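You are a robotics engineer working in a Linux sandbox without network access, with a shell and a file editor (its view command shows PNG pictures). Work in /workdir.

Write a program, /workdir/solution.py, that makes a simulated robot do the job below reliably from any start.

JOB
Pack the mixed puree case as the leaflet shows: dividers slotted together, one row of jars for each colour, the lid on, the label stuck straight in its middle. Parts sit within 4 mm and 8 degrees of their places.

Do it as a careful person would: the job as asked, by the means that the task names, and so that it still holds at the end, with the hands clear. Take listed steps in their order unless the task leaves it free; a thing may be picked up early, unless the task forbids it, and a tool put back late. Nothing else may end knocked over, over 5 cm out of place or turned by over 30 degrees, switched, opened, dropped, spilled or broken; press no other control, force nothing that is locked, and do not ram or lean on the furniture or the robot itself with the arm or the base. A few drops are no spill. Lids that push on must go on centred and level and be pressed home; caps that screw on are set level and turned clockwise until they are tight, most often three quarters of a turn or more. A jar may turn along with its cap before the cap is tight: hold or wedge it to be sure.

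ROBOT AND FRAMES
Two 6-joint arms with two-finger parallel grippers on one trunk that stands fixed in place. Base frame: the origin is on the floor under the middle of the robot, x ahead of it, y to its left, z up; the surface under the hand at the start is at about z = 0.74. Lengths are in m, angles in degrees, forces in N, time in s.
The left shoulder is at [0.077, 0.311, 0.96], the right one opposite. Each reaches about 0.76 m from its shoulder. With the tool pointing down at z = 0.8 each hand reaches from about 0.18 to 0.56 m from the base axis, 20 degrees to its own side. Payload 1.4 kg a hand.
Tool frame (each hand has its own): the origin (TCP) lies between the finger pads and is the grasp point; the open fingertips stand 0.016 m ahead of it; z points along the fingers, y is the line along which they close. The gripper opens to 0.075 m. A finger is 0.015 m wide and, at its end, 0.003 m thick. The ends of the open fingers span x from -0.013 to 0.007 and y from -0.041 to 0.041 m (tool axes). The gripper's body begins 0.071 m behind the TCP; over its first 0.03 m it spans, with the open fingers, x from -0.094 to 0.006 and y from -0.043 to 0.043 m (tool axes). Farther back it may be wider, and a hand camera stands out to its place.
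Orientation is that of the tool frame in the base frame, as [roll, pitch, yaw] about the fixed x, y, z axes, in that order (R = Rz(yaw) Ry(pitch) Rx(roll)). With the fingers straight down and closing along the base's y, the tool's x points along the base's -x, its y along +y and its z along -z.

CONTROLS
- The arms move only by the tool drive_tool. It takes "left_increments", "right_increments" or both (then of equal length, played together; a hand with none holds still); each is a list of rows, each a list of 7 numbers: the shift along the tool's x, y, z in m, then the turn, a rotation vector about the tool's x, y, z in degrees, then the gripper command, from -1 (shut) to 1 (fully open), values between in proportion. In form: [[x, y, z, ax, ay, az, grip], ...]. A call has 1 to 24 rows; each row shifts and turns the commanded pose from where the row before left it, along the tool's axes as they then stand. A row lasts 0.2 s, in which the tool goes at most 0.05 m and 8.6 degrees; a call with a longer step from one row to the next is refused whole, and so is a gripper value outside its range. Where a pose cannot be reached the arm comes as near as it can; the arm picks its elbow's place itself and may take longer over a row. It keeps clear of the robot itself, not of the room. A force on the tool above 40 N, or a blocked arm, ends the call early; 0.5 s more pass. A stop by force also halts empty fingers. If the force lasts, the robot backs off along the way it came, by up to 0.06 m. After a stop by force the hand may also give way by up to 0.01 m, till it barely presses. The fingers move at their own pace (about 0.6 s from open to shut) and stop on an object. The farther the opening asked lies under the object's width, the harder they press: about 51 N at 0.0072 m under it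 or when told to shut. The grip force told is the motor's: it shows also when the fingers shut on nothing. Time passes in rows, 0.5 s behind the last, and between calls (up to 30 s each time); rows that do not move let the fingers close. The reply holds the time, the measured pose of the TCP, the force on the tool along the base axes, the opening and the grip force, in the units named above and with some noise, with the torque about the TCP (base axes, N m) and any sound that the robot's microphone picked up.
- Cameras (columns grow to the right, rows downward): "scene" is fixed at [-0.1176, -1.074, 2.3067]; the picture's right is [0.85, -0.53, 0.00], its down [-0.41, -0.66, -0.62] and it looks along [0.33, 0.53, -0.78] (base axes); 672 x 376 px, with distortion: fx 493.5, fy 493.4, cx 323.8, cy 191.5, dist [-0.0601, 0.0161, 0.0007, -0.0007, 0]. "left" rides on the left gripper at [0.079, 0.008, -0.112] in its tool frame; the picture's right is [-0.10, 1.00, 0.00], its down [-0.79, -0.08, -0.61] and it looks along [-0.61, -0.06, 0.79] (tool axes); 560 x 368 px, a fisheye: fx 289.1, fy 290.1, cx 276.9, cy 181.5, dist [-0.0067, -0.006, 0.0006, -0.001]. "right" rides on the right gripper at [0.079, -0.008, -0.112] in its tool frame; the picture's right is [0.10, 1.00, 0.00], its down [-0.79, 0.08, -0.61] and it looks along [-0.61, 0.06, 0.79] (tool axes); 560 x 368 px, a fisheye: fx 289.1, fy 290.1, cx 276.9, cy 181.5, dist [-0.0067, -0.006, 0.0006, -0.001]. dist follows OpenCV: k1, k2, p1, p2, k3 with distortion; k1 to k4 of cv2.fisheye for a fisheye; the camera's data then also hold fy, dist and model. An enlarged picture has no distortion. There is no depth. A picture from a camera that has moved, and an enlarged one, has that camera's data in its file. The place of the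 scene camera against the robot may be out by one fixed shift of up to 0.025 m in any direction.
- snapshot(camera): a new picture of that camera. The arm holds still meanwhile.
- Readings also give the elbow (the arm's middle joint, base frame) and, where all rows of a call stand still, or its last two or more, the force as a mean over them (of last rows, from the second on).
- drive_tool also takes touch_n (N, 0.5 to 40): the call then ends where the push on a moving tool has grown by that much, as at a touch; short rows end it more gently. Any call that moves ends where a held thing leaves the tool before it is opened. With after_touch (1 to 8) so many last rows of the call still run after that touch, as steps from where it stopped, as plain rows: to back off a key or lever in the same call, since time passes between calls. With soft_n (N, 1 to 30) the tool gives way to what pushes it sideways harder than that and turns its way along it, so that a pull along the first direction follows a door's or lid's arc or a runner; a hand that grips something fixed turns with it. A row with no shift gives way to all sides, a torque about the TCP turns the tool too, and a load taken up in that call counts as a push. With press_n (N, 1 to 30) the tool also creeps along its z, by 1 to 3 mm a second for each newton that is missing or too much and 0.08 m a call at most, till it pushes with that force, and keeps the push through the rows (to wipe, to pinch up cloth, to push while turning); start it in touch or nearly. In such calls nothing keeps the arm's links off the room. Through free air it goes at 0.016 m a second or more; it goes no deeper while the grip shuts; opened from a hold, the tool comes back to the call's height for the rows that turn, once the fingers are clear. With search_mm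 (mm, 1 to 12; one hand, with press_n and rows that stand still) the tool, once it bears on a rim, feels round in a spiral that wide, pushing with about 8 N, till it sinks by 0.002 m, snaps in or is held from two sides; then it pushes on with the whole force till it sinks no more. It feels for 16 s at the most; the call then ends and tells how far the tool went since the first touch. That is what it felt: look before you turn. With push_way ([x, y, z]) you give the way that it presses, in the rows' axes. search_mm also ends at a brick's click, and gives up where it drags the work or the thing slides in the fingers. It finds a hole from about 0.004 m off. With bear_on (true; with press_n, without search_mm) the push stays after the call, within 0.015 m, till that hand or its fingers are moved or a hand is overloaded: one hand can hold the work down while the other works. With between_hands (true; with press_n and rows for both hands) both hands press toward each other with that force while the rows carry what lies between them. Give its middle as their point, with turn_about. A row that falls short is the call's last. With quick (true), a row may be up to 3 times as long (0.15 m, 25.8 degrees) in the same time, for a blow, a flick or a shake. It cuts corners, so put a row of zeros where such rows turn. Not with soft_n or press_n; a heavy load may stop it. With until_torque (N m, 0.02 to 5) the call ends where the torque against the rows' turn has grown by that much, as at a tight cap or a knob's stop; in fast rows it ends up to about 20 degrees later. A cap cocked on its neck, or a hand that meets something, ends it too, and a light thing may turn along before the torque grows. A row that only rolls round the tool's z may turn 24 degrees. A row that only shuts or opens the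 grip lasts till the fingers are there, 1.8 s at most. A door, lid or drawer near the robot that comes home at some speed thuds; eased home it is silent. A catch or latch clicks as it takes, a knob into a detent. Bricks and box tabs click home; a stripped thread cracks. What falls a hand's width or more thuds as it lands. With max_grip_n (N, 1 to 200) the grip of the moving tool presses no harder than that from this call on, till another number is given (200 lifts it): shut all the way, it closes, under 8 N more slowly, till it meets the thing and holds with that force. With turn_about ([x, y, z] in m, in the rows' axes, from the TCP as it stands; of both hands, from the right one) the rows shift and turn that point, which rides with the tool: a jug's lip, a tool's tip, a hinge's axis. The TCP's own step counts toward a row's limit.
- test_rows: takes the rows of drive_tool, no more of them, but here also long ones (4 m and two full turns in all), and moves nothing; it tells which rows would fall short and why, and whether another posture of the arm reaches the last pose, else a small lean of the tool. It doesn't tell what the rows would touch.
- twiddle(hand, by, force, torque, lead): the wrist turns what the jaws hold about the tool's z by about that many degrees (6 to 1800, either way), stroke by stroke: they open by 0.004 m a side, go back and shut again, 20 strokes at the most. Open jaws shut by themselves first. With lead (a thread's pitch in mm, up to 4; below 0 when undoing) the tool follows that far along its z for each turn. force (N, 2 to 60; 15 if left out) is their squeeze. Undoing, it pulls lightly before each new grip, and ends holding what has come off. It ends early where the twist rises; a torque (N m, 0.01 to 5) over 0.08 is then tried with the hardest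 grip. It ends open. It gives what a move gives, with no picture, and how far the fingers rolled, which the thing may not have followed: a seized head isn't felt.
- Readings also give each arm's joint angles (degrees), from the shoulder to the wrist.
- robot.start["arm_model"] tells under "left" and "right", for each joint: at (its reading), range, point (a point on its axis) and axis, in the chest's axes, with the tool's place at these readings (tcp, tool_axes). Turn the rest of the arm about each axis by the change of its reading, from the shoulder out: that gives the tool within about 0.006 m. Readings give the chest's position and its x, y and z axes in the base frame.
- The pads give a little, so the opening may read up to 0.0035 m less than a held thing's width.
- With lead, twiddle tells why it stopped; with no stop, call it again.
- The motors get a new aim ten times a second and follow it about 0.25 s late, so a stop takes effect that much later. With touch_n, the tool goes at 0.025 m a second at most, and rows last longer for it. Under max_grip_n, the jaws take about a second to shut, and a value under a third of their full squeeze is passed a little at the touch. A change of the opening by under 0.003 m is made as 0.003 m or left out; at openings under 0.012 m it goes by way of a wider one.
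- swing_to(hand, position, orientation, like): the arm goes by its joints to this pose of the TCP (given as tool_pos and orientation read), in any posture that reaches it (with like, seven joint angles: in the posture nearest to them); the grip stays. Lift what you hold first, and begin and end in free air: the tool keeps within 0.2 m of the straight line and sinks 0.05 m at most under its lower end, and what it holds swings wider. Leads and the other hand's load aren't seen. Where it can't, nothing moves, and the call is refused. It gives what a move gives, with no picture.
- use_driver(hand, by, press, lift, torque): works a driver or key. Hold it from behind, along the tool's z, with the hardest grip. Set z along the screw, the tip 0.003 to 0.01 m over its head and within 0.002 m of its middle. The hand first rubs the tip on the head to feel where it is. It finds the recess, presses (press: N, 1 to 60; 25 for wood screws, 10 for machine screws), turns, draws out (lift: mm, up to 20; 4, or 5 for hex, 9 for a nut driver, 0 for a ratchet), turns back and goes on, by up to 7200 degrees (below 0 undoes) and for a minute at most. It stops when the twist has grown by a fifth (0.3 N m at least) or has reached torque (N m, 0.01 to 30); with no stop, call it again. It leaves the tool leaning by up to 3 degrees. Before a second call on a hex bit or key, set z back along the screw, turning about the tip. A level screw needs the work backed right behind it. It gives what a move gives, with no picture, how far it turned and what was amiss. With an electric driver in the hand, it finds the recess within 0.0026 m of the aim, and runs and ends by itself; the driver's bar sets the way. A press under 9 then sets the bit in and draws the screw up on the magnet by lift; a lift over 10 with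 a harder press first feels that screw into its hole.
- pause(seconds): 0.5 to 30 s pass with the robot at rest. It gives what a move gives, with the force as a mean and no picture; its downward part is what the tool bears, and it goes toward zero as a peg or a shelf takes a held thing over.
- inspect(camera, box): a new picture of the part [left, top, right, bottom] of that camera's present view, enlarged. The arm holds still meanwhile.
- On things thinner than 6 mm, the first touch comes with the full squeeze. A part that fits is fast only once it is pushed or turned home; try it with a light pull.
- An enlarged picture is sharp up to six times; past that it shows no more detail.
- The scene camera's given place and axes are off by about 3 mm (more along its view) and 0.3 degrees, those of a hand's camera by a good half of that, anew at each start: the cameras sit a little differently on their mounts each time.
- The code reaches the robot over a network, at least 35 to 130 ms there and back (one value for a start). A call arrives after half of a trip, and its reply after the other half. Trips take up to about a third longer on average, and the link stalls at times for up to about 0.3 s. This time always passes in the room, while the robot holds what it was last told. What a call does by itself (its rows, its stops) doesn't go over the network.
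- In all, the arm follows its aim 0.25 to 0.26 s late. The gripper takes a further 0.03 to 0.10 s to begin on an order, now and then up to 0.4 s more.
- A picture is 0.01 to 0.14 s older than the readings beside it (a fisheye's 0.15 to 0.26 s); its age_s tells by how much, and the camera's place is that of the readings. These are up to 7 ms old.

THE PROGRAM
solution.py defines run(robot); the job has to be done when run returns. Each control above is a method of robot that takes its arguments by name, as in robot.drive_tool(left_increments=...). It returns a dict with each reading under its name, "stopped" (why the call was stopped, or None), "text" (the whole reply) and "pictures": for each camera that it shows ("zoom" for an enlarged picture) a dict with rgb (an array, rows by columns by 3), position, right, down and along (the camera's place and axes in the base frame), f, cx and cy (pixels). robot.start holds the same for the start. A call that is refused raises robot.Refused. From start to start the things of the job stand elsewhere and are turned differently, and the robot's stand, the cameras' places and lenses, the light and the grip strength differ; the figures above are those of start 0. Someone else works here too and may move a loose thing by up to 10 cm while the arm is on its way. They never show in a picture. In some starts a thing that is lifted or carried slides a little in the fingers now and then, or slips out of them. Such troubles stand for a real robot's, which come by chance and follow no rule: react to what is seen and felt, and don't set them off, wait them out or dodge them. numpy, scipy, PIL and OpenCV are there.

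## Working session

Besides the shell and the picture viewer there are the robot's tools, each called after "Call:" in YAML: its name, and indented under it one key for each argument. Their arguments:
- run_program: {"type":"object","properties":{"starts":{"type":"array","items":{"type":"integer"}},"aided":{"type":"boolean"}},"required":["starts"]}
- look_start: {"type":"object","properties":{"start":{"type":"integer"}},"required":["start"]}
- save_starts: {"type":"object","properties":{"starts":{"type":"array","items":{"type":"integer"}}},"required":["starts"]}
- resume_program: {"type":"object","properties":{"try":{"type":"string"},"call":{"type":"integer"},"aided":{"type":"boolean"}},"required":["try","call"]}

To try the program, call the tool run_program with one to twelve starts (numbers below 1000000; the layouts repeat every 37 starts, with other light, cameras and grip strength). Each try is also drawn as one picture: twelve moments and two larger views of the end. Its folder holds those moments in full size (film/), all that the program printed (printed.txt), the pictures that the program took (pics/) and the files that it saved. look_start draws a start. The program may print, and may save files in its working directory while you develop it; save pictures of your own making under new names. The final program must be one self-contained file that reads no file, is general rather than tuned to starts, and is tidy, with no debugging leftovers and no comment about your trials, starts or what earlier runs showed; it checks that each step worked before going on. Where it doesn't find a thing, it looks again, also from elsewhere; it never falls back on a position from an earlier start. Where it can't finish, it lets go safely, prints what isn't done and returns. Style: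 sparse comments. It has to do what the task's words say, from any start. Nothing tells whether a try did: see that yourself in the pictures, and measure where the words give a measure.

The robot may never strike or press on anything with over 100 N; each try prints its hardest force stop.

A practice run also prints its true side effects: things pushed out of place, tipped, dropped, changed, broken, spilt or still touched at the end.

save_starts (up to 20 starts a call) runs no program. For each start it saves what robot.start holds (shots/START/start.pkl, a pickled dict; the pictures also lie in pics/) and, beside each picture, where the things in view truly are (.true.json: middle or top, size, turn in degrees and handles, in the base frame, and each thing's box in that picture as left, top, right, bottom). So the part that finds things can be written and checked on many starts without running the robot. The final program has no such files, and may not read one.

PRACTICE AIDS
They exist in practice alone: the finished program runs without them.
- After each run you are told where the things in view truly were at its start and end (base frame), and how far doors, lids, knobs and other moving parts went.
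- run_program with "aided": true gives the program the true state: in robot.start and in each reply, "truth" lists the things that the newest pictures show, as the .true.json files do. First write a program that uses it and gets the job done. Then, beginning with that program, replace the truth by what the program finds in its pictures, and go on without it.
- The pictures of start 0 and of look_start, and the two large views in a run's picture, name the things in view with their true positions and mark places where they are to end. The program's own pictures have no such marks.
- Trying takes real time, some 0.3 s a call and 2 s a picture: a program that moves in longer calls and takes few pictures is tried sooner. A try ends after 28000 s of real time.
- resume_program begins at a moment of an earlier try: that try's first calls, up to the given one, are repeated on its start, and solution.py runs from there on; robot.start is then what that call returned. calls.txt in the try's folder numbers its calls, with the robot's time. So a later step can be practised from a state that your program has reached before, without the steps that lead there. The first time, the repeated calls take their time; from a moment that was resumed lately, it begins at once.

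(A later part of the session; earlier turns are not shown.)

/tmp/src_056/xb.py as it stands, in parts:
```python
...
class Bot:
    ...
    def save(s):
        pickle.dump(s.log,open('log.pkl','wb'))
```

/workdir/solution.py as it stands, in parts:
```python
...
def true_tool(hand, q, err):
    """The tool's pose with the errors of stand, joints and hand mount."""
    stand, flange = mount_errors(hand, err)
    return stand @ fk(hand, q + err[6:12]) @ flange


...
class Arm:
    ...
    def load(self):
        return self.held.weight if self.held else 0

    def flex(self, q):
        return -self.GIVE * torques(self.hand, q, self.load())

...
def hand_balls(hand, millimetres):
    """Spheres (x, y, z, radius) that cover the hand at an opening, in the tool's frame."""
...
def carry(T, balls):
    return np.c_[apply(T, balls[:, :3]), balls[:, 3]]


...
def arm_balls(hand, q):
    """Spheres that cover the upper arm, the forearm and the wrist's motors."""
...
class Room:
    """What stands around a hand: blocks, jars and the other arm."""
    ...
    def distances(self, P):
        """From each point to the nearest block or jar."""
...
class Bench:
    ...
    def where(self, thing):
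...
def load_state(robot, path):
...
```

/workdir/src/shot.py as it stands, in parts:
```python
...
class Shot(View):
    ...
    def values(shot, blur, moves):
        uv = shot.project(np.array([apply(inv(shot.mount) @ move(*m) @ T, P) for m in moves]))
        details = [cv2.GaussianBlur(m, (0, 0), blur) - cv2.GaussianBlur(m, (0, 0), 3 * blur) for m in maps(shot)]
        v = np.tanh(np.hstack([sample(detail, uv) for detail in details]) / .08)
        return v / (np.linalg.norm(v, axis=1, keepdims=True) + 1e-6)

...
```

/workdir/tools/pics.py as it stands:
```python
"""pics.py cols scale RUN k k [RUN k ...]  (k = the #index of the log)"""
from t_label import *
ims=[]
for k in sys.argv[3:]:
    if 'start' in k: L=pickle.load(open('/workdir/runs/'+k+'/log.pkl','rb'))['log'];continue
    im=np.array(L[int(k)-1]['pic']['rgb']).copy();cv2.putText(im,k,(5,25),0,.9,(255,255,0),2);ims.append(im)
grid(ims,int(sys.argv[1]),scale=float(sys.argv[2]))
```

View /workdir/runs/068_start122/film.png

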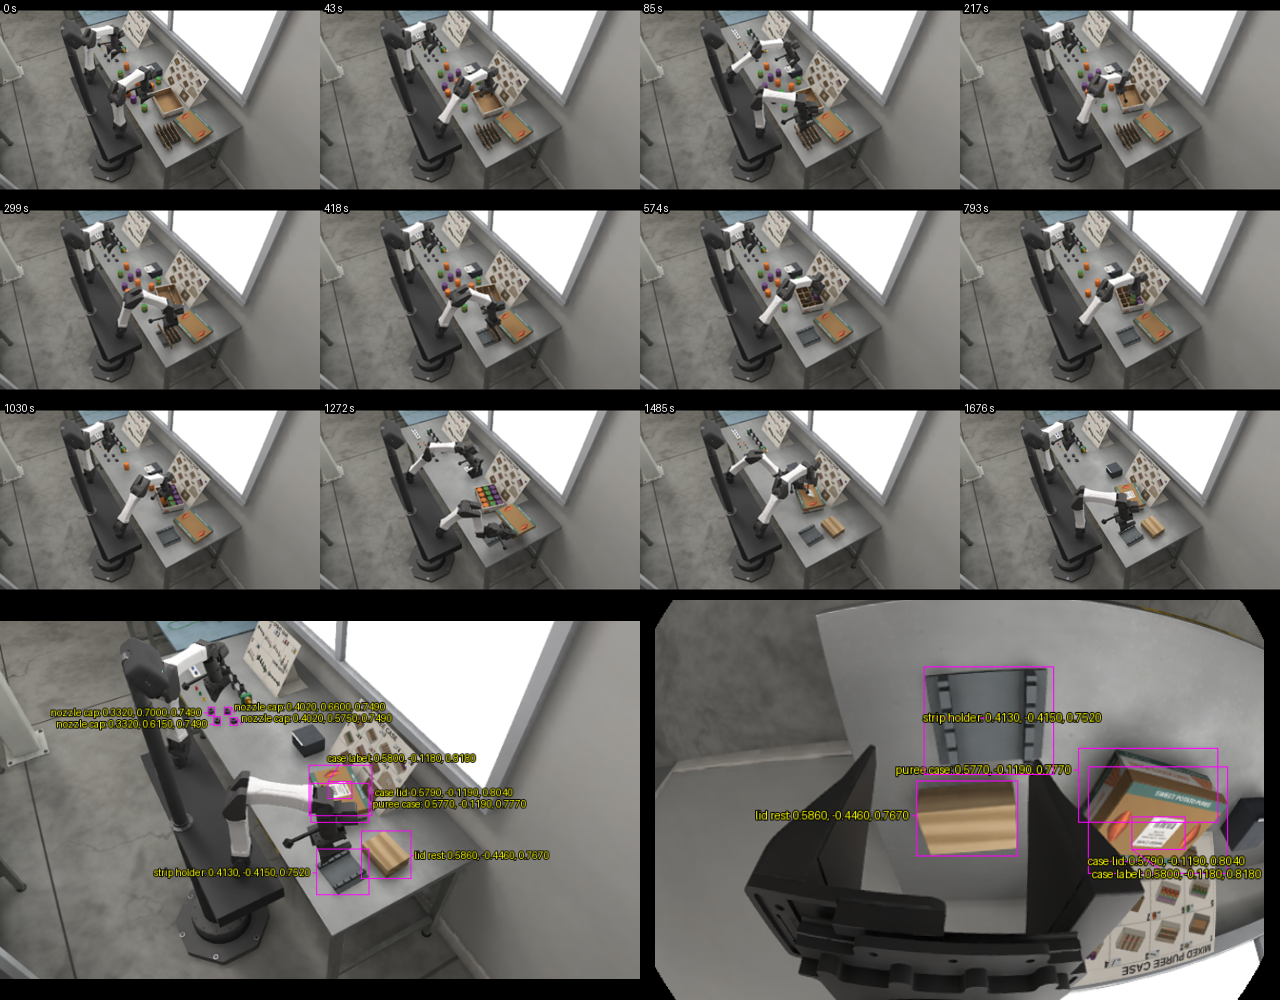

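```bash
cd /workdir/tools; ls ../runs/068_start122/film/; python - <<'E'
from PIL import Image
import glob
fs=sorted(glob.glob('/workdir/runs/068_start122/film/*'))
ims=[Image.open(f).convert('RGB') for f in fs]
print([i.size for i in ims][:3])
W,H=ims[0].size
out=Image.new('RGB',(4*400,3*330))
for k,i in enumerate(ims[:12]):
    c=i.crop((int(W*.42),int(H*.5),int(W*.78),int(H*.98))).resize((400,330),Image.LANCZOS)
    out.paste(c,(k%4*400,k//4*330))
out.save('/tmp/m.png')
E
sed -n 280,320p ../runs/068_start122/log.txt | cut -c1-160
```

```text
00_0s.png
01_43s.png
02_85s.png
03_217s.png
04_299s.png
05_418s.png
06_574s.png
07_793s.png
08_1030s.png
09_1272s.png
10_1485s.png
11_1676s.png
[(640, 400), (640, 400), (640, 400)]
#50/255 state 15
#51/258 check right rack n47/47 odd0.6
#52/261 check right rack n46/47 odd1.4
#54/267 slide [-4.   0.7 17.9] 0.2585 0.7372
#54/267 held short strip 3 None
#54/268 outlook 0.7842 0.4731
#55/270 check left case n67/72 odd1.3
#56/271 watch short strip 3 n21/39 odd2.0
#58/275 slide [ 5.2 -0.1 -1. ] 0.9086 0.9853
#58/275 held short strip 3 None
#58/275 check right case n120/120 odd0.7
#58/277 sink 77.0 [0.2 2.2 1.6]
#58/278 sink 76.9 [0.7 1.1 0.1]
#58/279 sink 76.0 [-1.3 -0.9 -2. ]
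#58/280 sink 76.3 [-1.2 -1.2 -2.3]
#58/281 sink 73.9 [0.7 0.2 0.1]
#58/282 sink 72.3 [ 0.1  0.3 -1.3]
#58/283 sink 69.0 [-0.8 -0.3 -1. ]
#58/284 sink 66.2 [-0.3 -0.3 -1.2]
#58/287 sink 54.0 [ 0.6 -0.   1. ]
#58/288 sink 50.2 [ 1.2 -0.   0.8]
#58/289 sink 50.6 [-0.7 -0.9 -3.6]
#58/290 sink 42.0 [1.7 0.4 2.6]
#58/291 sink 43.0 [-0.4 -0.5 -1. ]
#58/292 sink 37.5 [0.3 0.6 0.5]
#58/293 sink 32.4 [1.4 0.6 1.5]
#58/294 sink 30.8 [ 0.1 -0.2  1.6]
#58/295 sink 28.5 [ 0.1 -0.1 -0.1]
#58/296 sink 22.5 [0.5 0.1 2. ]
#58/297 sink 18.1 [-0.   0.5  2.4]
#58/298 sink 17.7 [ 0.1  0.3 -1.3]
#58/299 sink 12.1 [0.7 0.  0.3]
#58/300 sink 8.2 [ 0.7 -0.   0.2]
#58/301 sink 6.0 [-0.3  0.6 -1.5]
#58/302 sink 5.8 [-0.5  0.7 -5.4]
#58/303 sink 5.3 [-0.3  0.8 -5.5]
#58/304 sink 4.5 [-0.1  0.9 -5.2]
#59/309 check right case n98/98 odd2.3
#59/309 top short strip 3 n31/31 odd1.6
#59/309 state 14
#59/309 direct purple jar 2 right 32 (0.622 0.906 0) (1.26 0.423 0) [-28.5 -57. ]
```

View /tmp/m.png

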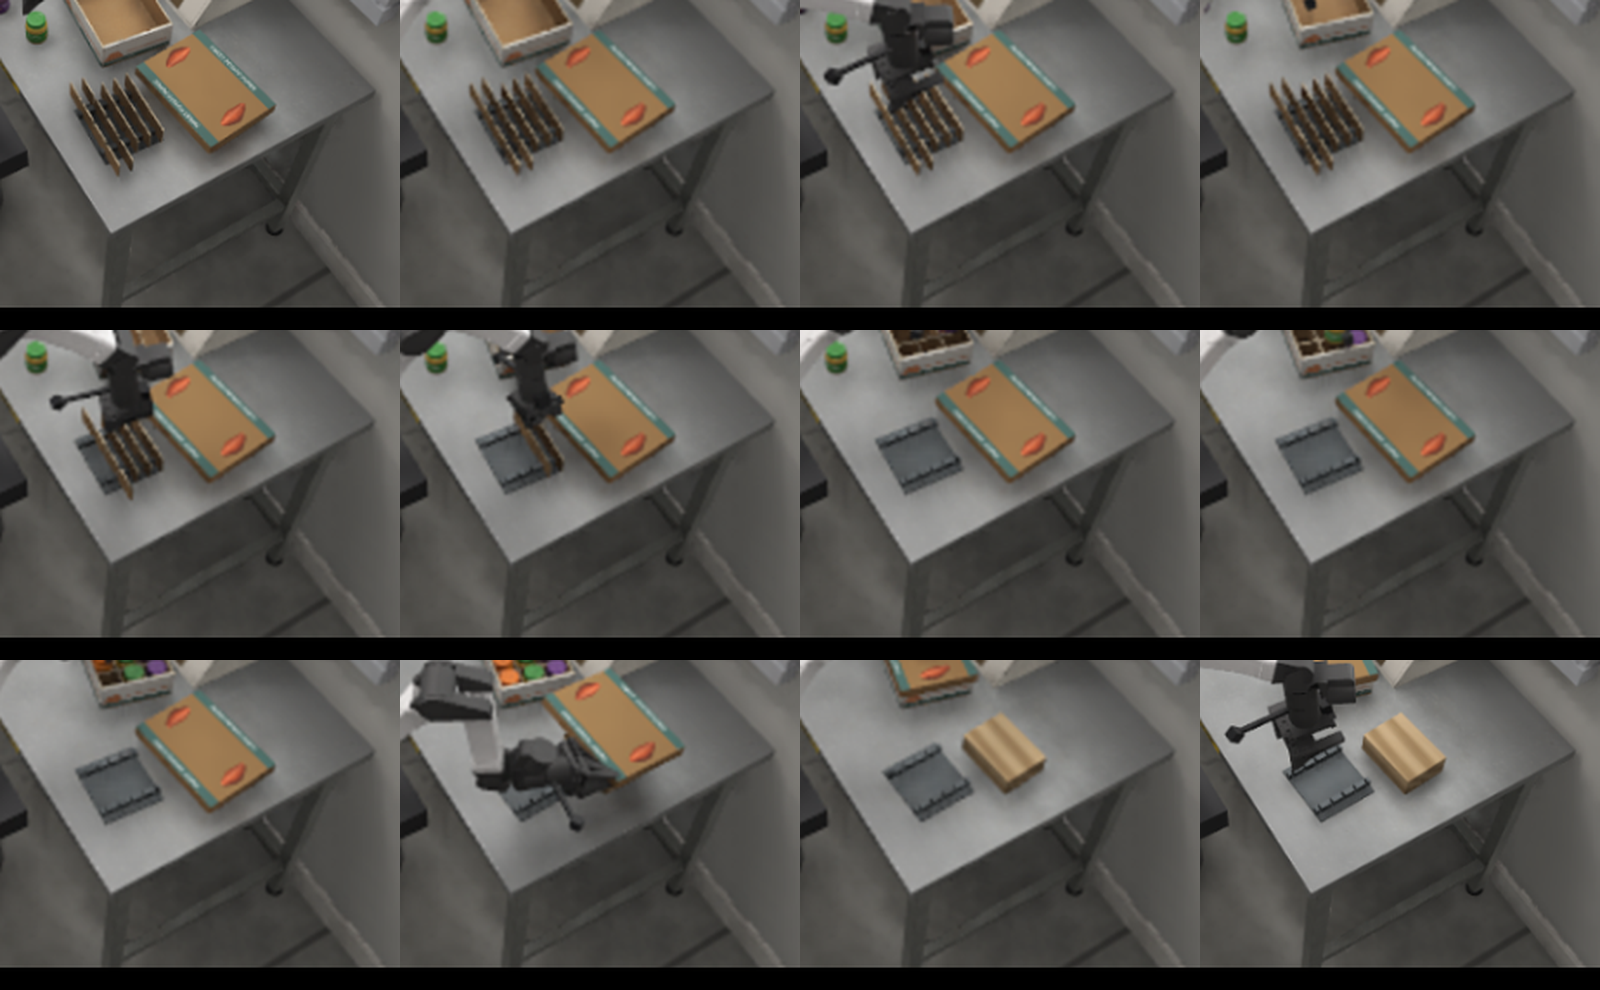

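```bash
cd /workdir; cat src/models.py src/room.py
```

```text
def block(x0, x1, y0, y1, z0, z1):
    return np.array([[x0 + x1, y0 + y1, z0 + z1], [x1 - x0, y1 - y0, z1 - z0]]) / 2


def mix(shot, weights):
    return shot.rgb @ np.float32(weights)


class Thing:
    """A thing's edges for the cameras and its solids for the hands, in its own frame."""
    z, strong, noise, enough, weight = TABLE, .25, 1., 30, 0.
    lift, likely, near, share, least, odd, slack = 0., .3, 1., .7, .6, 5., 1.

    def maps(self, shot):
        return [shot.blue]

    def facing(self, eye):
        """The sine of the angle under which an eye sees what there is to measure."""
        return eye[2] / np.linalg.norm(eye)


class Case(Thing):
    name, pattern, level, yaws = 'case', CASE_PATTERN, .815, range(0, 180, 5)
    A, B, H, FLOOR, PITCH = .1125, .084, .075, .004, .057
    OUTER, likely, least, odd = (.1205, .088), .22, .68, 3.3
    solids = [block(-.1205, .1205, -.088, .088, 0, FLOOR), block(-.1205, .1205, B, .088, 0, H),
              block(-.1205, .1205, -.088, -B, 0, H), block(A, .1205, -.088, .088, 0, H), block(-.1205, -A, -.088, .088, 0, H)]

    def edges(self, eye):
        a, b, h = self.A, self.B, self.H
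        E = [edge([-a + .004, s * b, h], [a - .004, s * b, h], [0, s, 0]) for s in (1, -1)]
        E += [edge([s * a, y0, h], [s * a, y1, h], [s, 0, 0]) for s in (1, -1)
              for y0, y1 in ((-b + .003, -.035), (-.021, .021), (.035, b - .003))]
        return np.concatenate(E)


class Strip(Thing):
    """The origin is the middle of the top edge."""
    enough, weight, width, slid = 12, .01, .0023, False

    def __init__(self, index):
        self.index, self.long = index, index < 2
        self.name = f'{"long" if self.long else "short"} strip {index + 1 - 2 * (not self.long)}'
        self.a, self.h = (.115, .048) if self.long else (.0825, .05)
        self.in_rack = pose([0, RACK[index][0], .008 + self.h])
        self.solids = [block(-self.a, self.a, -.0015, .0015, -self.h, 0)]

    def top(self):
        cuts = [-.111, -.064, -.05, -.007, .007, .05, .064, .111] if self.long else [-.079, .079]
        return np.concatenate([edge([x0, 0, 0], [x1, 0, 0], [0, 1, 0], 0, .003) for x0, x1 in zip(cuts[::2], cuts[1::2])])

    def held(self, first, shot, T):
        """The strip's pose in the hand: flat between the pads, its side measured on its top edge, a wide turn roughly."""
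        line = [(x, 0) for x in np.arange(-self.a - .002, self.a + .003, .001)]
        line += product((-self.a, self.a), np.arange(-.02, 0, .001))
        M = slide(first, shot, T, np.array([[x, y, z] for x, z in line for y in np.linspace(-.0022, .0022, 5)]), self.maps)
        self.slid = M is not T
        if M is not None and abs(difference(T, M)[4]) > .12:
            T = M
        across = np.array([0, np.sign(T[1, 1]), 0])
        along = T[:3, 0] * [1, 0, 1] / np.hypot(T[0, 0], T[2, 0])
        T = inv(shot.mount) @ pose(T[:3, 3] * [1, 0, 1], np.c_[along, across, np.cross(along, across)])
        fit = track(shot, T, self.top(), [shot.blue], shot.free, np.diag([.3, 1, .3, 1, 1, 5]) ** 2 * 1e-6)
        LOG('held', self.name, fit)
        return shot.mount @ (fit['T'] if fit and fit['share'] > .6 else T)

    def facing(self, eye):
        return min(abs(eye[1]), eye[2]) / np.linalg.norm(eye)

    def shows_top(self, shot, T, spread):
        """Whether the picture has the top edge where pose T has it, within about a spread of heights."""
        cov = np.diag([.001, .0007, spread, .002, spread / self.a, .005]) ** 2
        fit = track(shot, inv(shot.camera()) @ T, self.top(), [shot.blue], shot.free, cov)
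        LOG('top', self.name, fit)
        return bool(fit) and fit['share'] > .5 and fit['count'] >= 10 and fit['odd'] < 3.2

    def ends(self, eye, depth):
        E = []
        for s in (1, -1):
            y = np.sign(eye[1]) * (.0015 if s * eye[0] < self.a else -.0015)
            E.append(edge([s * self.a, y, -.004], [s * self.a, y, -depth], [-s, 0, 0], 1, step=.003))
        return np.concatenate(E)

    def edges(self, eye):
        return np.r_[self.top(), self.ends(eye, .03)]

    def maps(self, shot):
        return [shot.blue, 1.5 * mix(shot, [1, 0, -1])]


def moved(E, T):
    return np.c_[apply(T, E[:, :3]), E[:, 3:6] @ T[:3, :3].T, E[:, 6:9] @ T[:3, :3].T, E[:, 9:]]


class Rack(Thing):
    name, level, yaws = 'rack', .797, range(-140, -40, 3)
    solids = [block(-.078, .078, -.078, .078, 0, .008), block(-.058, .058, -.073, .073, 0, .026)]
    GROUND, enough, share, maps = (.125, .09), 15, .86, Strip.maps

    def __init__(self, strips):
        self.strips = list(strips)

    @property
    def pattern(self):
        lines = [RACK[strip.index] for strip in self.strips]
        return [('line', 2, [(-a, a, y - .002, y + .002) for y, a in lines]),
                ('line', -1, [(-.08, .08, y + .008, y + .022) for y, _ in RACK[:4]]),
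                ('brown', .5, [(-.075, .075, lines[0][0] - .01, lines[-1][0] + .01)]),
                ('line', -.7, [(x, x + .024, y - .003, y + .003) for y, a in lines for x in (a + .006, -a - .03)])]

    def edges(self, eye):
        return np.concatenate([moved(s.edges(apply(inv(s.in_rack), eye)), s.in_rack) for s in self.strips])


class Jar(Thing):
    PROFILE = [(.068, 0), (.068, .021), (.0665, .022), (.055, .022), (.046, .0255), (.004, .0255), (0, .022), (0, 0)]
    ROUND = np.array([rz(t)[:, 0] for t in np.linspace(0, 2 * np.pi, 48, endpoint=False)])
    HUES = {'purple': (.6, -1), 'green': (-1, .4), 'orange': (1, .1)}
    strong, noise, slack, enough, weight, width = .15, 1.5, 1.5, 16, .17, .044
    solids, hull = [block(-.02, .02, -.02, .02, 0, .068)], block(-.0255, .0255, -.0255, .0255, 0, .068)

    def __init__(self, colour, index):
        self.colour, self.name = colour, f'{colour} jar {index + 1}'

    def edges(self, eye):
        out, round_ = self.ROUND, self.ROUND @ rz(np.pi / 2).T
        E = [np.c_[r * out + [0, 0, z], round_, -out, np.zeros((48, 2))] for z, r in self.PROFILE[1:-1]]
        for z0, z1, r in ((.056, .066, .022), (.006, .036, .0255)):
            for s in (1, -1):
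                a = np.arctan2(eye[1], eye[0]) + s * np.arccos(min(1, r / np.hypot(*eye[:2])))
                n = np.array([np.cos(a), np.sin(a), 0])
                E.append(edge(r * n + [0, 0, z0], r * n + [0, 0, z1], -n, step=.003))
        E = np.concatenate(E)
        ray = [0, 0, .04] - eye
        across = np.linalg.svd(ray[None])[2][1:]
        flat = (E[:, :3] - eye) @ across.T / ((E[:, :3] - eye) @ ray)[:, None] * (ray @ ray)
        hull = ConvexHull(flat).equations
        gap = flat @ hull[:, :2].T + hull[:, 2]
        normal = hull[np.argmax(gap, 1), :2] @ across
        tangent = E[:, 3:6] @ across.T @ across
        along = abs((normal * tangent).sum(1)) < .25 * np.linalg.norm(tangent, axis=1)
        E[:, 6:9] = -normal
        cap = np.c_[.0213 * out + [0, 0, .0677], round_, -out, np.ones(48), np.zeros(48)]
        opaque = abs(E[:, 2] - .046) > .008
        return np.r_[E[(gap.max(1) > -.00008) & along & opaque], cap[out @ -ray > .4 * np.hypot(*ray[:2])]]

    def maps(self, shot):
        a, b = self.HUES[self.colour]
        return [np.clip(a * shot.rg + b * shot.gb, 0, 1.1), np.log(shot.rgb.mean(2) + .08)]

    def held(self, first, shot, T):
        """The jar's pose in the hand, from how its print and cap have moved since the first picture."""
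        eye = apply(inv(T), shot.mount[:3, 3])
        z = np.arange(.005, .068, .0013)
        line = list(zip(np.interp(z, *np.transpose(self.PROFILE[-2:0:-1])), z))
        line += [(r, .068) for r in np.arange(-.024, -.017, .0013)]
        turns = np.arctan2(eye[1], eye[0]) + np.linspace(-.8, .8, 18)
        return slide(first, shot, T, np.array([rz(t) @ [r, 0, z] for t in turns for r, z in line]), self.maps)

    def shows_cap(self, shot, T):
        """Whether the picture has the cap of this colour where pose T has it; None if that's hidden."""
        out = self.ROUND
        hue, seen = shot.at(shot.colour(self.colour), apply(T, .012 * out + [0, 0, .068]))
        if seen.mean() < .6:
            return None
        E = np.c_[.0213 * out + [0, 0, .0677], out @ rz(np.pi / 2).T, -out, np.ones(48), np.zeros(48)]
        spread = np.diag([2, 2, 1.5, 1, 1, 1]) ** 2 * 1e-6
        fit = track(shot, inv(shot.camera()) @ T, E, self.maps(shot), shot.free, spread, .12, 1.5, 1.2)
        LOG('cap', self.name, fit, hue.mean(), seen.mean())
        return bool(fit) and fit['count'] >= 13 and fit['odd'] < 4 and hue[seen].mean() > .7


class Lid(Thing):
    """The origin is the middle of the top face."""
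    name, pattern, level, yaws = 'lid', LID_PATTERN, .7965, range(0, 180, 5)
    A, B, BAND, H, WALL = .125, .0927, .0705, .028, .003
    GROUND, z, lift, strong, weight, width = (.135, .103), .7965, .001, .1, .05, .028
    solids = [block(-A, A, -B, B, -H, 0)]

    def edges(self, eye):
        a, b, c, h = self.A, self.B, self.BAND, self.H
        E = []
        for s in (1, -1):
            E += [edge([-a + .004, s * y, 0], [a - .004, s * y, 0], [0, side, 0], step=.007) for y, side in ((c, -s), (b, s))]
            E += [edge([s * a, t * (c + .003), 0], [s * a, t * (b - .003), 0], [s, 0, 0]) for t in (1, -1)]
            if s * eye[1] > b + .04:
                E.append(edge([-a + .004, s * b, -h], [a - .004, s * b, -h], [0, 0, 1], step=.01))
            if s * eye[0] > a + .04:
                E.append(edge([s * a, -b + .004, -h], [s * a, b - .004, -h], [0, 0, 1], step=.01))
            elif s * eye[0] < a - .01:
                E.append(edge([s * a, -c + .004, 0], [s * a, c - .004, 0], [-s, 0, 0]))
        return np.concatenate(E)

    def maps(self, shot):
        return [mix(shot, [1, -1, 0])]


class Label(Thing):
    """The origin is the label's middle; y points to the top of its text."""
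    name, pattern, level, yaws = 'label', LABEL_PATTERN, .815, range(-138, -40, 6)
    A, B, GROUND = .038, .038, (.065, .1)
    z, lift, strong, noise, near, share = .815, .002, .4, 2., .28, .8
    solids, width = [block(-A, A, -B, B, -.001, 0)], 0

    def __init__(self, part=-B):
        self.part = part
        self.enough = .45 * len(self.edges(None))

    def edges(self, eye):
        """The outline of the part beyond y = self.part."""
        a, b = self.A, self.B
        E = [edge([-a + .002, s * b, 0], [a - .002, s * b, 0], [0, -s, 0], step=.003) for s in (1, -1) if s * b >= self.part]
        E += [edge([s * a, self.part + .002, 0], [s * a, b - .002, 0], [-s, 0, 0], step=.003) for s in (1, -1)]
        return np.concatenate(E)


DISPENSER = block(-.052, .052, -.012, .085, -.075, -.001)


def fit_thing(shot, thing, T, cov, room=None):
    """Track a thing from its likely pose in the camera; None where the picture doesn't bear it out."""
    E = thing.edges(inv(T)[:3, 3])
    if room:
        E = E[~room.hides(shot.camera()[:3, 3], apply(shot.camera() @ T, E[:, :3]))]
    if len(E) < thing.enough:
        return None
    fit = track(shot, T, E, thing.maps(shot), shot.free, cov, thing.strong, thing.noise, thing.slack)
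    return fit if fit and fit['count'] >= thing.enough else None


def find_jars(shots, colour):
    """Places where the pictures agree on a cap of that colour, with the share of agreement."""
    top = floor_grid(TABLE + .068, (.1, .85, -.62, .6))
    r = np.hypot(*np.mgrid[-11:12, -11:12]) * CELL
    disc, ring = [(m / m.sum()).astype(np.float32) for m in (r < .0185, (r > .026) & (r < .032))]
    total, weight = 0, 1e-6
    for shot in shots:
        cap, seen = shot.at(shot.colour(colour), top)
        eye = shot.camera()[:3, 3]
        slant = (eye[2] - top[..., 2]) / np.linalg.norm(top - eye, axis=-1)
        w = (cv2.filter2D(seen.astype(np.float32), -1, disc) > .97) * (slant > .42) * slant ** 2
        body, below = shot.at(shot.colour('tinted'), top - [0, 0, .045])
        score = cv2.filter2D(cap, -1, disc) - .3 * cv2.filter2D(cap * seen, -1, ring) - .5 * (1 - body) * below
        total, weight = total + w * score, weight + w
    score = (total / (weight + .05)).astype(np.float32)
    return [(v, top[i, j, :2]) for i, j, v in peaks(score, 10, .045)]


@lru_cache(None)
def hand_balls(hand, millimetres):
    """Spheres (x, y, z, radius) that cover the hand at an opening, in the tool's frame."""
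    levels, backs, thicks = np.array(FINGER[::-1]).T
    balls = []
    for z in (.016, .012, .007, .002, -.003, -.009, -.016, -.024, -.033, -.043, -.053, -.063):
        back, thick = np.interp(z, levels, backs), np.interp(z, levels, thicks)
        for s in np.linspace(0, 1, 3 + int(-back / .012)):
            balls += [[.006 + s * (back - .006), side * (millimetres / 2000 + y), z, 0]
                      for side in (1, -1) for y in (0, thick * (1 - .4 * s))]
    balls += product(np.linspace(-.086, -.002, 7), np.linspace(-.038, .038, 7), (-.077, -.095), [.008])
    balls += [[x, .008 * SIDE[hand], z, r] for x, z, r in ((.079, -.112, .02), (.088, -.124, .022), (.06, -.13, .018),
                                                          (.04, -.135, .018), (.02, -.135, .018))]
    return np.array(balls + [[-.044, 0, -.125, .04], [-.044, 0, -.166, .04]])


def outline_balls(solids):
    """Points on the edges of some blocks."""
    points = []
    for centre, half in solids:
        for axis in range(3):
            line = np.linspace(-1, 1, int(half[axis] / .006) + 2)
            points += [centre + half * np.roll([s, u, v], axis) for s in line for u in (1, -1) for v in (1, -1)]
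    return np.c_[points, np.zeros(len(points))]


def carry(T, balls):
    return np.c_[apply(T, balls[:, :3]), balls[:, 3]]


def thinned(balls):
    return balls[(np.arange(len(balls)) % 3 == 0) | (balls[:, 3] > .01)]


def arm_balls(hand, q):
    """Spheres that cover the upper arm, the forearm and the wrist's motors."""
    (_, shoulder, elbow, wrist, cross, _), axes, _ = chain(hand, q)
    along = rz(q[0]) @ ry(q[1] + q[2] - np.pi / 2)[:, 0]
    limbs = [np.linspace(shoulder, elbow, 5)[1:], np.linspace(wrist - .2 * along, wrist + .015 * along, 6)]
    motors = [cross + .035 * axes[4], cross + .07 * axes[4], (wrist + cross) / 2 + .045 * axes[4]]
    return np.r_[np.c_[np.concatenate(limbs), [.044] * 10], np.c_[motors, [.035] * 3]]


def ball_gap(A, B):
    return (cdist(A[:, :3], B[:, :3]) - A[:, 3:] - B[:, 3]).min()


def in_view(camera, P, balls):
    """Which points lie in a hand camera's picture and behind none of the balls."""
    Q, B = apply(inv(camera), P), apply(inv(camera), balls[:, :3])
    Q, far = Q / np.linalg.norm(Q, axis=1, keepdims=True), np.linalg.norm(B, axis=1)
    hidden = (Q @ B.T / far > np.cos((balls[:, 3] + .006) / far))[:, (far > .07) & (B[:, 2] > .02)].any(1)
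    return (abs(Q[:, :2]) < np.outer(np.sinc(np.arccos(Q[:, 2]) / np.pi), [.9, .6])).all(1) & ~hidden


def shoulder_gap(hand, balls):
    return (np.hypot(balls[:, 0] - .06, balls[:, 1] - .3 * SIDE[hand]) - balls[:, 3]).min() - .09


class Room:
    """What stands around a hand: blocks, jars and the other arm."""

    def __init__(self, blocks, jars, balls):
        self.turns = np.array([T[:3, :3] for T, _ in blocks])
        self.centres = np.array([apply(T, solid[0]) for T, solid in blocks])
        self.halves = np.array([solid[1] for _, solid in blocks])
        self.jars, self.balls = np.reshape(jars, (-1, 3)), np.reshape(balls, (-1, 4))

    def distances(self, P):
        """From each point to the nearest block or jar."""
        d = abs((P - self.centres[:, None]) @ self.turns) - self.halves[:, None]
        near = (np.linalg.norm(np.maximum(d, 0), axis=2) + np.minimum(d.max(2), 0)).min(0)
        low = P[:, 2] < .9
        d = P[low] - self.jars[:, None]
        for radius, height in ((.0255, .052), (.022, .068)) if d.size else ():
            out, up = np.hypot(d[..., 0], d[..., 1]) - radius, d[..., 2] - height
            d_jars = np.hypot(np.maximum(out, 0), np.maximum(up, 0)) + np.minimum(np.maximum(out, up), 0)
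            near[low] = np.minimum(near[low], d_jars.min(0))
        return near

    def gap(self, balls, floor=TABLE):
        gap = (np.minimum(self.distances(balls[:, :3]), balls[:, 2] - floor) - balls[:, 3]).min()
        return min(gap, ball_gap(thinned(balls), self.balls) - .018) if len(self.balls) else gap

    def hides(self, eye, P):
        """Which points lie behind a block or a jar."""
        rays = (eye - P) / np.linalg.norm(eye - P, axis=1, keepdims=True)
        Q = P + np.arange(.008, .16, .006)[:, None, None] * rays
        return (self.distances(Q.reshape(-1, 3)) < .002).reshape(-1, len(P)).any(0)

    def shows(self, eye, P):
        """Whether the other arm leaves the view of a point open."""
        ray = np.c_[np.linspace(eye, P, 12)[:-2], np.linspace(.01, .025, 10)]
        return not len(self.balls) or ball_gap(ray, self.balls[self.balls[:, 3] > 0]) > 0
```

```bash
cd /workdir; cat src/arm.py; cat src/dbg.py | head -48
```

```text
class Trouble(RuntimeError):
    pass


class Caught(Trouble):
    pass


def reading(reply, hand):
    return pose(reply[hand + '_tool_pos'], Rot.from_euler('xyz', reply[hand + '_orientation'], degrees=True).as_matrix())


def shortfall(reply):
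    """Why a call did not get to its end; the joints' usual lag doesn't count."""
    lags = re.findall(r'short by ([\d.]+) m and ([\d.]+) degrees', reply['text'])
    if 'would meet' in reply['text'] or any(float(way) > .015 or float(turn) > 8 for way, turn in lags):
        return 'a pose is out of reach'
    return reply['stopped']


def difference(A, B):
    """The nudge that takes pose A to pose B."""
    M = inv(A) @ B
    return np.r_[M[:3, 3], rotvec(M[:3, :3])]


def between(A, B, s):
    return nudge(A, s * difference(A, B))


def shifted(T, d):
    return pose(T[:3, 3] + d, T[:3, :3])


def mount_errors(hand, err):
    base = pose([.06, .3 * SIDE[hand], .96])
    return nudge(base, err[:6]) @ inv(base), nudge(pose(), err[12:])


def true_tool(hand, q, err):
    """The tool's pose with the errors of stand, joints and hand mount."""
    stand, flange = mount_errors(hand, err)
    return stand @ fk(hand, q + err[6:12]) @ flange


def torques(hand, q, load, own=1):
    """What the weights of a load and of the arm itself ask of each joint."""
    origins, axes, T = chain(hand, q)
    masses = ((origins[2], 1.1 * own, 2), (origins[3], .72 * own, 3), (origins[4], .62 * own, 4),
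              (apply(T, [-.03, 0, -.09]), .7 * own, 6), (T[:3, 3], load, 6))
    return sum(9.81 * mass * np.cross(axes, P - origins)[:, 2] * (np.arange(6) < n) for P, mass, n in masses)


class Arm:
    PLAY = np.radians([.15, .08, .02, .03, .11, .09])
    GIVE = np.radians([0, .06, .02, .35, .3, 0])
    DEAD = np.radians([.03, .05, .05, .08, .08, .15])
    STIFF = np.array([80., 80, 80, 35, 35, 35])

    def __init__(self, robot, hand):
        self.robot, self.hand = robot, hand
        self.friction = np.radians([.35, 1.1, .65, .62, .62, .6])
        self.bias = np.radians([0, 0, -.4, .2, 0, 0])
        self.correct(np.zeros(18))
        self.cmd = reading(robot.start, hand)
        self.mount = inv(self.cmd) @ View(robot.start['pictures'][hand]).told
        self.q = ik(hand, self.cmd)[0]
        self.play = np.zeros(6)
        self.way = np.zeros(6)
        self.opening = robot.start[hand + '_opening']
        self.grip, self.synced = 1., False
        self.held = self.in_hand = self.came = self.first = self.partner = None

    def correct(self, err):
        self.err, self.undo = err, [inv(T) for T in mount_errors(self.hand, err)]

    def load(self):
        return self.held.weight if self.held else 0

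    def flex(self, q):
        return -self.GIVE * torques(self.hand, q, self.load())

    def link(self):
        return self.q + self.play + self.flex(self.q)

    def tool(self):
        return true_tool(self.hand, self.link(), self.err)

    def solve(self, T):
        """Link angles that truly put the tool at T, and the room left to the limits."""
        return ik(self.hand, self.undo[0] @ T @ self.undo[1], self.err[6:12])

    def sag(self, q):
        return torques(self.hand, q, self.load(), 0) / self.STIFF

    def take(self, reply):
        q = ik(self.hand, reading(reply, self.hand))[0]
        self.q, self.play = q, np.clip(self.play - (q - self.q), -self.PLAY, self.PLAY)
        self.opening = reply[self.hand + '_opening']

    def send(self, poses, still=1, **options):
        rows, at = [], self.cmd
        for T in poses:
            d = difference(at, T)
            n = int(max(np.linalg.norm(d[:3]) / .049, np.linalg.norm(d[3:]) / .148)) + 1
            for k in range(n):
                step = difference(between(at, T, k / n), between(at, T, (k + 1) / n))
                rows.append([*map(float, step[:3]), *map(float, np.degrees(step[3:])), self.grip])
            at = T
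        rows += [[0.] * 6 + [self.grip]] * still
        for k in range(0, len(rows), 24):
            reply = self.robot.drive_tool(**{self.hand + '_increments': rows[k:k + 24]}, **options)
            why = shortfall(reply)
            self.synced &= 'out of reach' not in reply['text']
            LOG('text', [line for line in reply['text'].splitlines() if re.search('reach|sound|hear|stopped|thud|click', line)])
            loose = self.held and 'left the tool' in str(why)
            if loose:
                reply = self.robot.drive_tool(**{self.hand + '_increments': [[0.] * 6 + [self.grip]] * 8})
                why = f'the {self.held.name} came loose'
                LOG('note', 'loose', self.held.name, reply[self.hand + '_opening'])
            if self.held and (reply[self.hand + '_opening'] < .5 * self.held.width or loose and not self.held.width):
                LOG('note', 'lost', self.held.name, why)
                why, self.held = f'the {self.held.name} slipped out', None
            if why:
                self.take(reply)
                self.cmd, self.synced = reading(reply, self.hand), False
                self.way[:] = 0
                LOG('stopped', self.hand, why)
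                raise Trouble(why)
        self.cmd = at
        self.partner.take(reply)
        return reply

    def sync(self):
        """Make the commanded pose known again; needs free air."""
        T = fk(self.hand, self.q)
        angles = Rot.from_matrix(T[:3, :3]).as_euler('xyz', degrees=True)
        try:
            reply = self.robot.swing_to(hand=self.hand, position=T[:3, 3].tolist(), orientation=angles.tolist())
        except self.robot.Refused:
            return
        self.take(reply)
        self.cmd, self.synced = T, True
        self.way[:] = 0

    def relax(self):
        """Stop pushing against whatever holds the hand back."""
        self.take(self.send([fk(self.hand, self.q + self.bias + self.sag(self.q))]))
        self.way[:] = 0

    def follow(self, path, still=1):
        """Run through link angles, leading each joint by its friction and play."""
        q, play, way = self.q.copy(), self.play.copy(), self.way.copy()
        lead = ik(self.hand, self.cmd)[0] - q - self.sag(q)
        poses, turned = [], np.array([q, play])
        for link in path:
            link = link - self.flex(link)
            e = link - q - play
            go = abs(e) > self.DEAD
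            sign = np.sign(e)
            care = np.where((sign != way) & (len(path) == 1), .75, 1)
            lead = np.where(go, self.bias + sign * self.friction * care, lead)
            if not poses and len(path) > 1 and (go & (sign != way)).any():
                poses.append(fk(self.hand, q + lead + self.sag(q)))
            turned = np.where(go & (sign != way), [q, play], turned)
            play = np.where(go, -sign * self.PLAY, play)
            q = np.where(go, link - play, q)
            way = np.where(go, sign, way)
            poses.append(fk(self.hand, np.clip(q + lead + self.sag(q), LO + .005, HI - .005)))
        far = abs(q - self.q).max() > .08
        reply = self.send(poses, still)
        self.q, self.play = turned
        self.take(reply)
        self.way = way
        short = (q - self.q) * go * (care == 1)
        if abs(short).max() > .1:
            self.synced = False
        short = np.clip(short, -.012, .012) * .6 if far else np.clip(short, -.006, .006) * .3
        self.bias += short
        self.friction = np.clip(self.friction + .2 * short * way, .003, .028)

    def miss(self, T, point=(0, 0, 0)):
        """How far a point of the tool is from where pose T has it, and the turn between them."""
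        now = self.tool()
        return apply(T, point) - apply(now, point), np.linalg.norm(difference(now, T)[3:])

    def settle(self, T, tol=.001, point=(0, 0, 0), tries=6):
        for _ in range(tries):
            d, turn = self.miss(T, point)
            if np.linalg.norm(d * [1, 1, .5]) < tol and turn < 10 * tol:
                return True
            self.follow(self.links([T]))
        return False

    def sink(self, goal, start, end, point, step=.003):
        """Go down along goal(height) in small, corrected steps; gives the height where the hand stays."""
        height, idle, waits = start, 0, 0
        d = self.miss(goal(height), point)[0]
        while idle < 3 and height - d[2] > end + .001:
            last = height - d[2]
            waits = waits + 1 if np.hypot(*d[:2]) > .0015 and waits < 2 and d[2] > -.003 else 0
            height = max(min(height - step * (not waits), last), last - .006, end - .002)
            self.follow(self.links([goal(height)]))
            d = self.miss(goal(height), point)[0]
            idle = idle + 1 if height - d[2] > last - .001 and d[2] < -.002 else 0
            LOG('sink', '%.1f' % ((height - d[2]) * 1e3), d * 1e3)
        return height - d[2]

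    def through(self, stops, pace=.02, still=1):
        """Go along straight lines, by about the pace in each row."""
        poses = []
        for A, B in zip([self.tool()] + stops, stops):
            d = difference(A, B)
            n = int(max(np.linalg.norm(d[:3]) / pace, np.linalg.norm(d[3:]) / min(.1, 6 * pace))) + 1
            poses += [between(A, B, (k + 1) / n) for k in range(n)]
        self.follow(self.links(poses), still)

    def line(self, T, pace=.02, still=1):
        self.through([T], pace, still)

    def links(self, poses):
        solved = [self.solve(T) for T in poses]
        if min(room for _, room in solved) < -.1:
            raise Trouble('a pose is out of reach')
        return [q for q, _ in solved]

    def fingers(self, width, force=None, rows=2):
        self.grip = float(np.clip(2 * width / .075 - 1, -1, 1))
        self.take(self.send([], rows, **({'max_grip_n': force} if force else {})))
        return self.opening


import pickle, traceback, warnings
warnings.simplefilter("ignore")
np.set_printoptions(precision=1, suppress=True, linewidth=200)
SHOTS = []
CALLS = [0]
class Counted:
    def __init__(s, robot): s._r = robot; s.start = robot.start; s.Refused = robot.Refused
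    def __getattr__(s, k):
        f = getattr(s._r, k)
        def g(**kw):
            r = f(**kw); CALLS[0] += 1
            return r
        return g
def LOG(*a):
    out = []
    if a[0] == 'text' and not a[1]: return
    if a[0] == 'job': globals()['JOB'] = a[1]; return
    if a[0] == 'state': save_state(a[1], 'state_%d.pkl' % CALLS[0]); a = ('state', len(a[1].undone()))
    for x in a:
        if isinstance(x, dict): out.append('n%d/%d odd%.1f' % (x['count'], round(x['count'] / max(x['share'], 1e-3)), x['odd']))
        elif isinstance(x, np.ndarray) and x.shape == (4, 4): out.append('(%.4f %.4f %.4f|%s)' % (*x[:3, 3], Rot.from_matrix(x[:3, :3]).as_euler('xyz', degrees=True)))
        elif isinstance(x, tuple): out.append('(' + ' '.join('%.3g' % v for v in x) + ')')
        elif isinstance(x, (float, np.floating)): out.append('%.4g' % x)
        else: out.append(str(x))
    if a[0] == 'check' and a[3] is None or a[0] == 'way': return
    with open('log.txt', 'a') as f: f.write('#%d/%d ' % (len(SHOTS), CALLS[0]) + ' '.join(out) + '\n')
def _picture(self, arm):
    reply = self.robot.snapshot(camera=arm.hand)
    q0 = arm.q.copy()
    s = Shot(reply['pictures'][arm.hand], arm)
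    SHOTS.append(dict(q0=q0, q=arm.q.copy(), tag='', truth=reply.get('truth'), tool=arm.tool(), in_hand=arm.in_hand, hand=arm.hand, pic=s.pic, opening=arm.opening, link=s.link, mount=arm.mount, err=arm.err.copy(),
                      held={h: (a.held.name, a.tool() @ a.in_hand) for h, a in self.arms.items() if a.held},
                      things={t.name: self.where(t) for t in self.standing + list(self.packed) + list(self.strays)}))
    return s
Bench.picture = _picture
MOVES = []
_follow = Arm.follow
def _f(self, path, *a, **k):
    q0, way = self.q.copy(), self.way.copy()
    _follow(self, path, *a, **k)
    MOVES.append(dict(hand=self.hand, k=len(SHOTS), n=len(path), q0=q0, way0=way, way=self.way.copy(), q=self.q.copy(), want=path[-1] - self.play, cmd=ik(self.hand, self.cmd)[0], w=self.held.weight if self.held else 0, bias=self.bias.copy(), fr=self.friction.copy()))
Arm.follow = _f
_init = Shot.__init__
def _shot(self, pic, arm):
    _init(self, pic, arm); self.pic = pic
Shot.__init__ = _shot
```

```bash
cd /workdir/tools; cat t_label.py | head -30; cat > t_gap.py <<'E'
from t_label import *
import solution as S
run,call,k0,k1=sys.argv[1],sys.argv[2],int(sys.argv[3]),int(sys.argv[4])
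class R: start=None;Refused=Exception
job=S.load_state(R(),f'/workdir/runs/{run}/state_{call}.pkl')
D=pickle.load(open(f'/workdir/runs/{run}/log.pkl','rb'))
arm=job.right
K=job.where(job.rack);print(K[:3,3])
room=S.Room([(K,s) for s in job.rack.solids],[],[])
for m in D['moves']:
    if m['hand']=='right' and k0<=m['k']<=k1:
        q=m['q']+arm.flex(m['q'])
        T=S.true_tool('right',q,arm.err)
        B=S.hand_balls('right',45);b=np.r_[S.carry(T,B),S.arm_balls('right',q)]
        d=room.distances(b[:,:3])-b[:,3];i=d.argmin()
        print(m['k'],m['n'],np.round(T[:3,3]*1e3),'gap %.1f'%(d[i]*1e3),i,len(B),B[i]*1e3 if i<len(B) else '',b[i]*1e3,'lag',np.round(np.degrees(m['want']-m['q']),1))
E
python t_gap.py 068_start122 824 134 136
```

```text
from dev import *
g=load('kin','view','track','shot','arm','world','find','models','room');globals().update(g)
class logged:
    def __init__(s,path): s.L=pickle.load(open(path if '/' in path else f'/workdir/runs/{path}/log.pkl','rb'))['log']
    def __len__(s): return len(s.L)
    def __getitem__(s,k):
        if isinstance(k,slice): return (s[i] for i in range(*k.indices(len(s.L))))
        e=s.L[k];a=FakeArm(e['hand'],e['mount']);a.opening=e['opening'];a.q=e['link'].copy();a.err=e['err'][:18]
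        if len(e['err'])>18: a.q+=e['err'][18:]*(a.q-[0,.4,1.4,1.,1.57,0])
        t=Shot(e['pic'],a);t.e=e;return t
def top(s,c,z,half=.08,res=.0004):
    x,y=np.meshgrid(np.arange(half,-half,-res),np.arange(half,-half,-res),indexing='ij')
    P=np.stack([x+c[0],y+c[1],0*x+z],-1);v,seen=s.at(s.raw.astype(np.float32),P);return v*(.3+.7*seen[...,None])
if __name__=='__main__':
    ims=[]
    import re
    for st in (3,0,13):
        S=logged(f'/workdir/runs/015_start{st}/log.pkl')
        c=[float(v) for v in re.search(r'label \S+ \((\S+) (\S+)',open(f'/workdir/runs/015_start{st}/log.txt').read()).groups()]
        print(st,len(S),c)
        ims+=[top(s,c,.815,.08,.0006) for s in S[-4:]]
    grid(ims,4)
[ 0.4 -0.4  0.7]
134 33 [ 477. -563.  831.] gap 52.6 268 361 [-86.  38. -77.   8.] [ 403.2 -466.7  826.6    8. ] lag [-0.2  0.1 -0.3  0.4  0.4  0.6]
135 6 [ 486. -568.  796.] gap 13.3 268 361 [-86.  38. -77.   8.] [ 410.9 -472.8  787.3    8. ] lag [ 0.1  0.8  0.6  0.4 -0.5 -0.1]
135 1 [ 487. -566.  796.] gap 12.9 268 361 [-86.  38. -77.   8.] [ 411.6 -470.7  786.9    8. ] lag [ 0.1  0.7  0.4  1.  -0.4 -0.1]
135 1 [ 486. -566.  796.] gap 12.7 268 361 [-86.  38. -77.   8.] [ 411.2 -470.6  786.7    8. ] lag [ 0.1  0.7  0.3  1.  -0.2 -0.1]
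135 1 [ 486. -566.  796.] gap 12.6 268 361 [-86.  38. -77.   8.] [ 411.2 -470.5  786.6    8. ] lag [ 0.1  0.7  0.2  1.3 -0.2 -0.1]
135 1 [ 486. -566.  796.] gap 12.4 268 361 [-86.  38. -77.   8.] [ 411.1 -470.6  786.4    8. ] lag [ 0.   0.6  0.2  1.3 -0.1 -0.1]
135 1 [ 486. -566.  796.] gap 12.4 268 361 [-86.  38. -77.   8.] [ 411.2 -470.5  786.4    8. ] lag [ 0.   0.6  0.2  1.4 -0.  -0.1]
135 1 [ 486. -566.  796.] gap 12.3 268 361 [-86.  38. -77.   8.] [ 411.2 -470.5  786.3    8. ] lag [ 0.   0.6  0.2  1.4 -0.  -0.1]
135 7 [ 514. -564.  796.] gap 12.3 268 361 [-86.  38. -77.   8.] [ 440.9 -468.1  786.3    8. ] lag [0.  0.7 0.3 1.8 0.1 0.5]
135 1 [ 514. -563.  796.] gap 12.2 268 361 [-86.  38. -77.   8.] [ 440.3 -467.5  786.2    8. ] lag [0.  0.7 0.2 1.8 0.  0.5]
135 1 [ 514. -563.  796.] gap 12.0 268 361 [-86.  38. -77.   8.] [ 440.3 -467.5  786.     8. ] lag [0.  0.7 0.2 1.9 0.  0.5]
135 1 [ 514. -563.  796.] gap 12.1 268 361 [-86.  38. -77.   8.] [ 440.3 -467.4  786.1    8. ] lag [-0.   0.7  0.2  1.9  0.   0.5]
135 1 [ 514. -563.  796.] gap 12.1 268 361 [-86.  38. -77.   8.] [ 440.3 -467.4  786.1    8. ] lag [-0.   0.7  0.2  1.9  0.   0.5]
135 1 [ 514. -563.  796.] gap 11.9 268 361 [-86.  38. -77.   8.] [ 440.2 -467.3  785.9    8. ] lag [-0.   0.7  0.1  2.1  0.   0.5]
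135 1 [ 514. -563.  796.] gap 11.8 268 361 [-86.  38. -77.   8.] [ 440.2 -467.2  785.8    8. ] lag [-0.   0.6  0.1  2.1  0.   0.5]
135 9 [ 500. -558.  801.] gap 5.3 268 361 [-86.  38. -77.   8.] [ 429.  -461.4  779.3    8. ] lag [-0.2 -0.2 -0.9 -1.   0.4 -1. ]
135 9 [ 501. -561.  877.] gap 80.6 268 361 [-86.  38. -77.   8.] [ 431.5 -463.7  854.6    8. ] lag [-0.   0.2 -0.8 -0.7  0.1 -0.1]
136 19 [ 420. -230.  953.] gap 196.2 1 361 [ 6.  25.5 16.   0. ] [ 424.7 -246.4  927.6    0. ] lag [ 0.3  1.  -1.7 -0.5 -0.3 -0.6]
```

```bash
cd /workdir/tools; cat ov.py | head -30; cat ../src/view.py; python - <<'E'
import json,glob
for f in glob.glob('/workdir/shots/0/pics/*right*.true.json')[:1]:
    for t in json.load(open(f)) if isinstance(json.load(open(f)),list) else json.load(open(f)).values():
        print(str(t)[:250])
E
```

```text
"""ov.py cols scale RUN k.. : pictures with held things' expected outlines"""
from t_label import *
from t_label import g
S=logged(sys.argv[3]);ims=[]
import itertools
for k in sys.argv[4:]:
    s=S[int(k)-1];im=np.array(s.e['pic']['rgb']).copy()
    for h,(n,T) in list(s.e['held'].items())+[(None,x) for x in s.e['things'].items() if x[0] in('case','lid','label','rack')]:
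        sol={'lid':Lid,'case':Case,'label':Label,'rack':Rack}.get(n,Jar if 'jar' in n else None)
        if sol is None: continue
        P=outline_balls(sol.solids)[:,:3];Q=apply(inv(s.camera())@T,P);uv=s.project(Q[Q[:,2]>.01])
        for u in uv:
            if np.isfinite(u).all() and abs(u).max()<2000: cv2.circle(im,tuple(int(v) for v in u),1,(255,0,0) if h else (0,255,255),-1)
    cv2.putText(im,k,(5,25),0,.9,(255,255,0),2);ims.append(im)
grid(ims,int(sys.argv[1]),scale=float(sys.argv[2]))


class View:
    """A picture with its lens; points are given in the camera's frame."""

    def __init__(self, pic):
        self.raw = np.asarray(pic['rgb'])
        self.h, self.w = self.raw.shape[:2]
        self.f = np.array([pic['f'], pic.get('fy', pic['f'])], float)
        self.c = np.array([pic['cx'], pic['cy']], float)
        self.model = pic.get('model')
        self.k = np.asarray(pic.get('dist', [0] * 5), float)
        u, _, vt = np.linalg.svd(np.c_[pic['right'], pic['down'], pic['along']])
        self.told = pose(pic['position'], u @ vt)

    def project(self, P):
        P = np.asarray(P, float)
        k = self.k
        if self.model == 'fisheye':
            r = np.hypot(P[..., 0], P[..., 1]) + 1e-12
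            t = np.minimum(np.arctan2(r, P[..., 2]), 1.7)
            t2 = t * t
            xy = P[..., :2] * (t * (1 + t2 * (k[0] + t2 * (k[1] + t2 * (k[2] + t2 * k[3])))) / r)[..., None]
        else:
            xy = P[..., :2] / np.maximum(P[..., 2:], 1e-3)
            if self.model == 'radial':
                x, y = xy[..., 0], xy[..., 1]
                r2 = np.minimum(x * x + y * y, 2)
                g = 1 + r2 * (k[0] + r2 * (k[1] + r2 * k[4]))
                xy = np.stack([x * g + 2 * k[2] * x * y + k[3] * (r2 + 2 * x * x),
                               y * g + 2 * k[3] * x * y + k[2] * (r2 + 2 * y * y)], -1)
        return xy * self.f + self.c
0.0
[{'name': 'puree case', 'centre': [0.484, -0.066, 0.777], 'size': [0.241, 0.176, 0.075], 'yaw': -89.0, 'tilt': 0, 'foot_top_z': [0.74, 0.815], 'box': [276, 99, 472, 240]}, {'name': 'long divider strip', 'centre': [0.332, -0.307, 0.772], 'size': [0.23
```

```bash
cd /workdir/tools; python pics.py 3 1.0 068_start122 135 137 138 142 143 159
```

```text
(no output)
```

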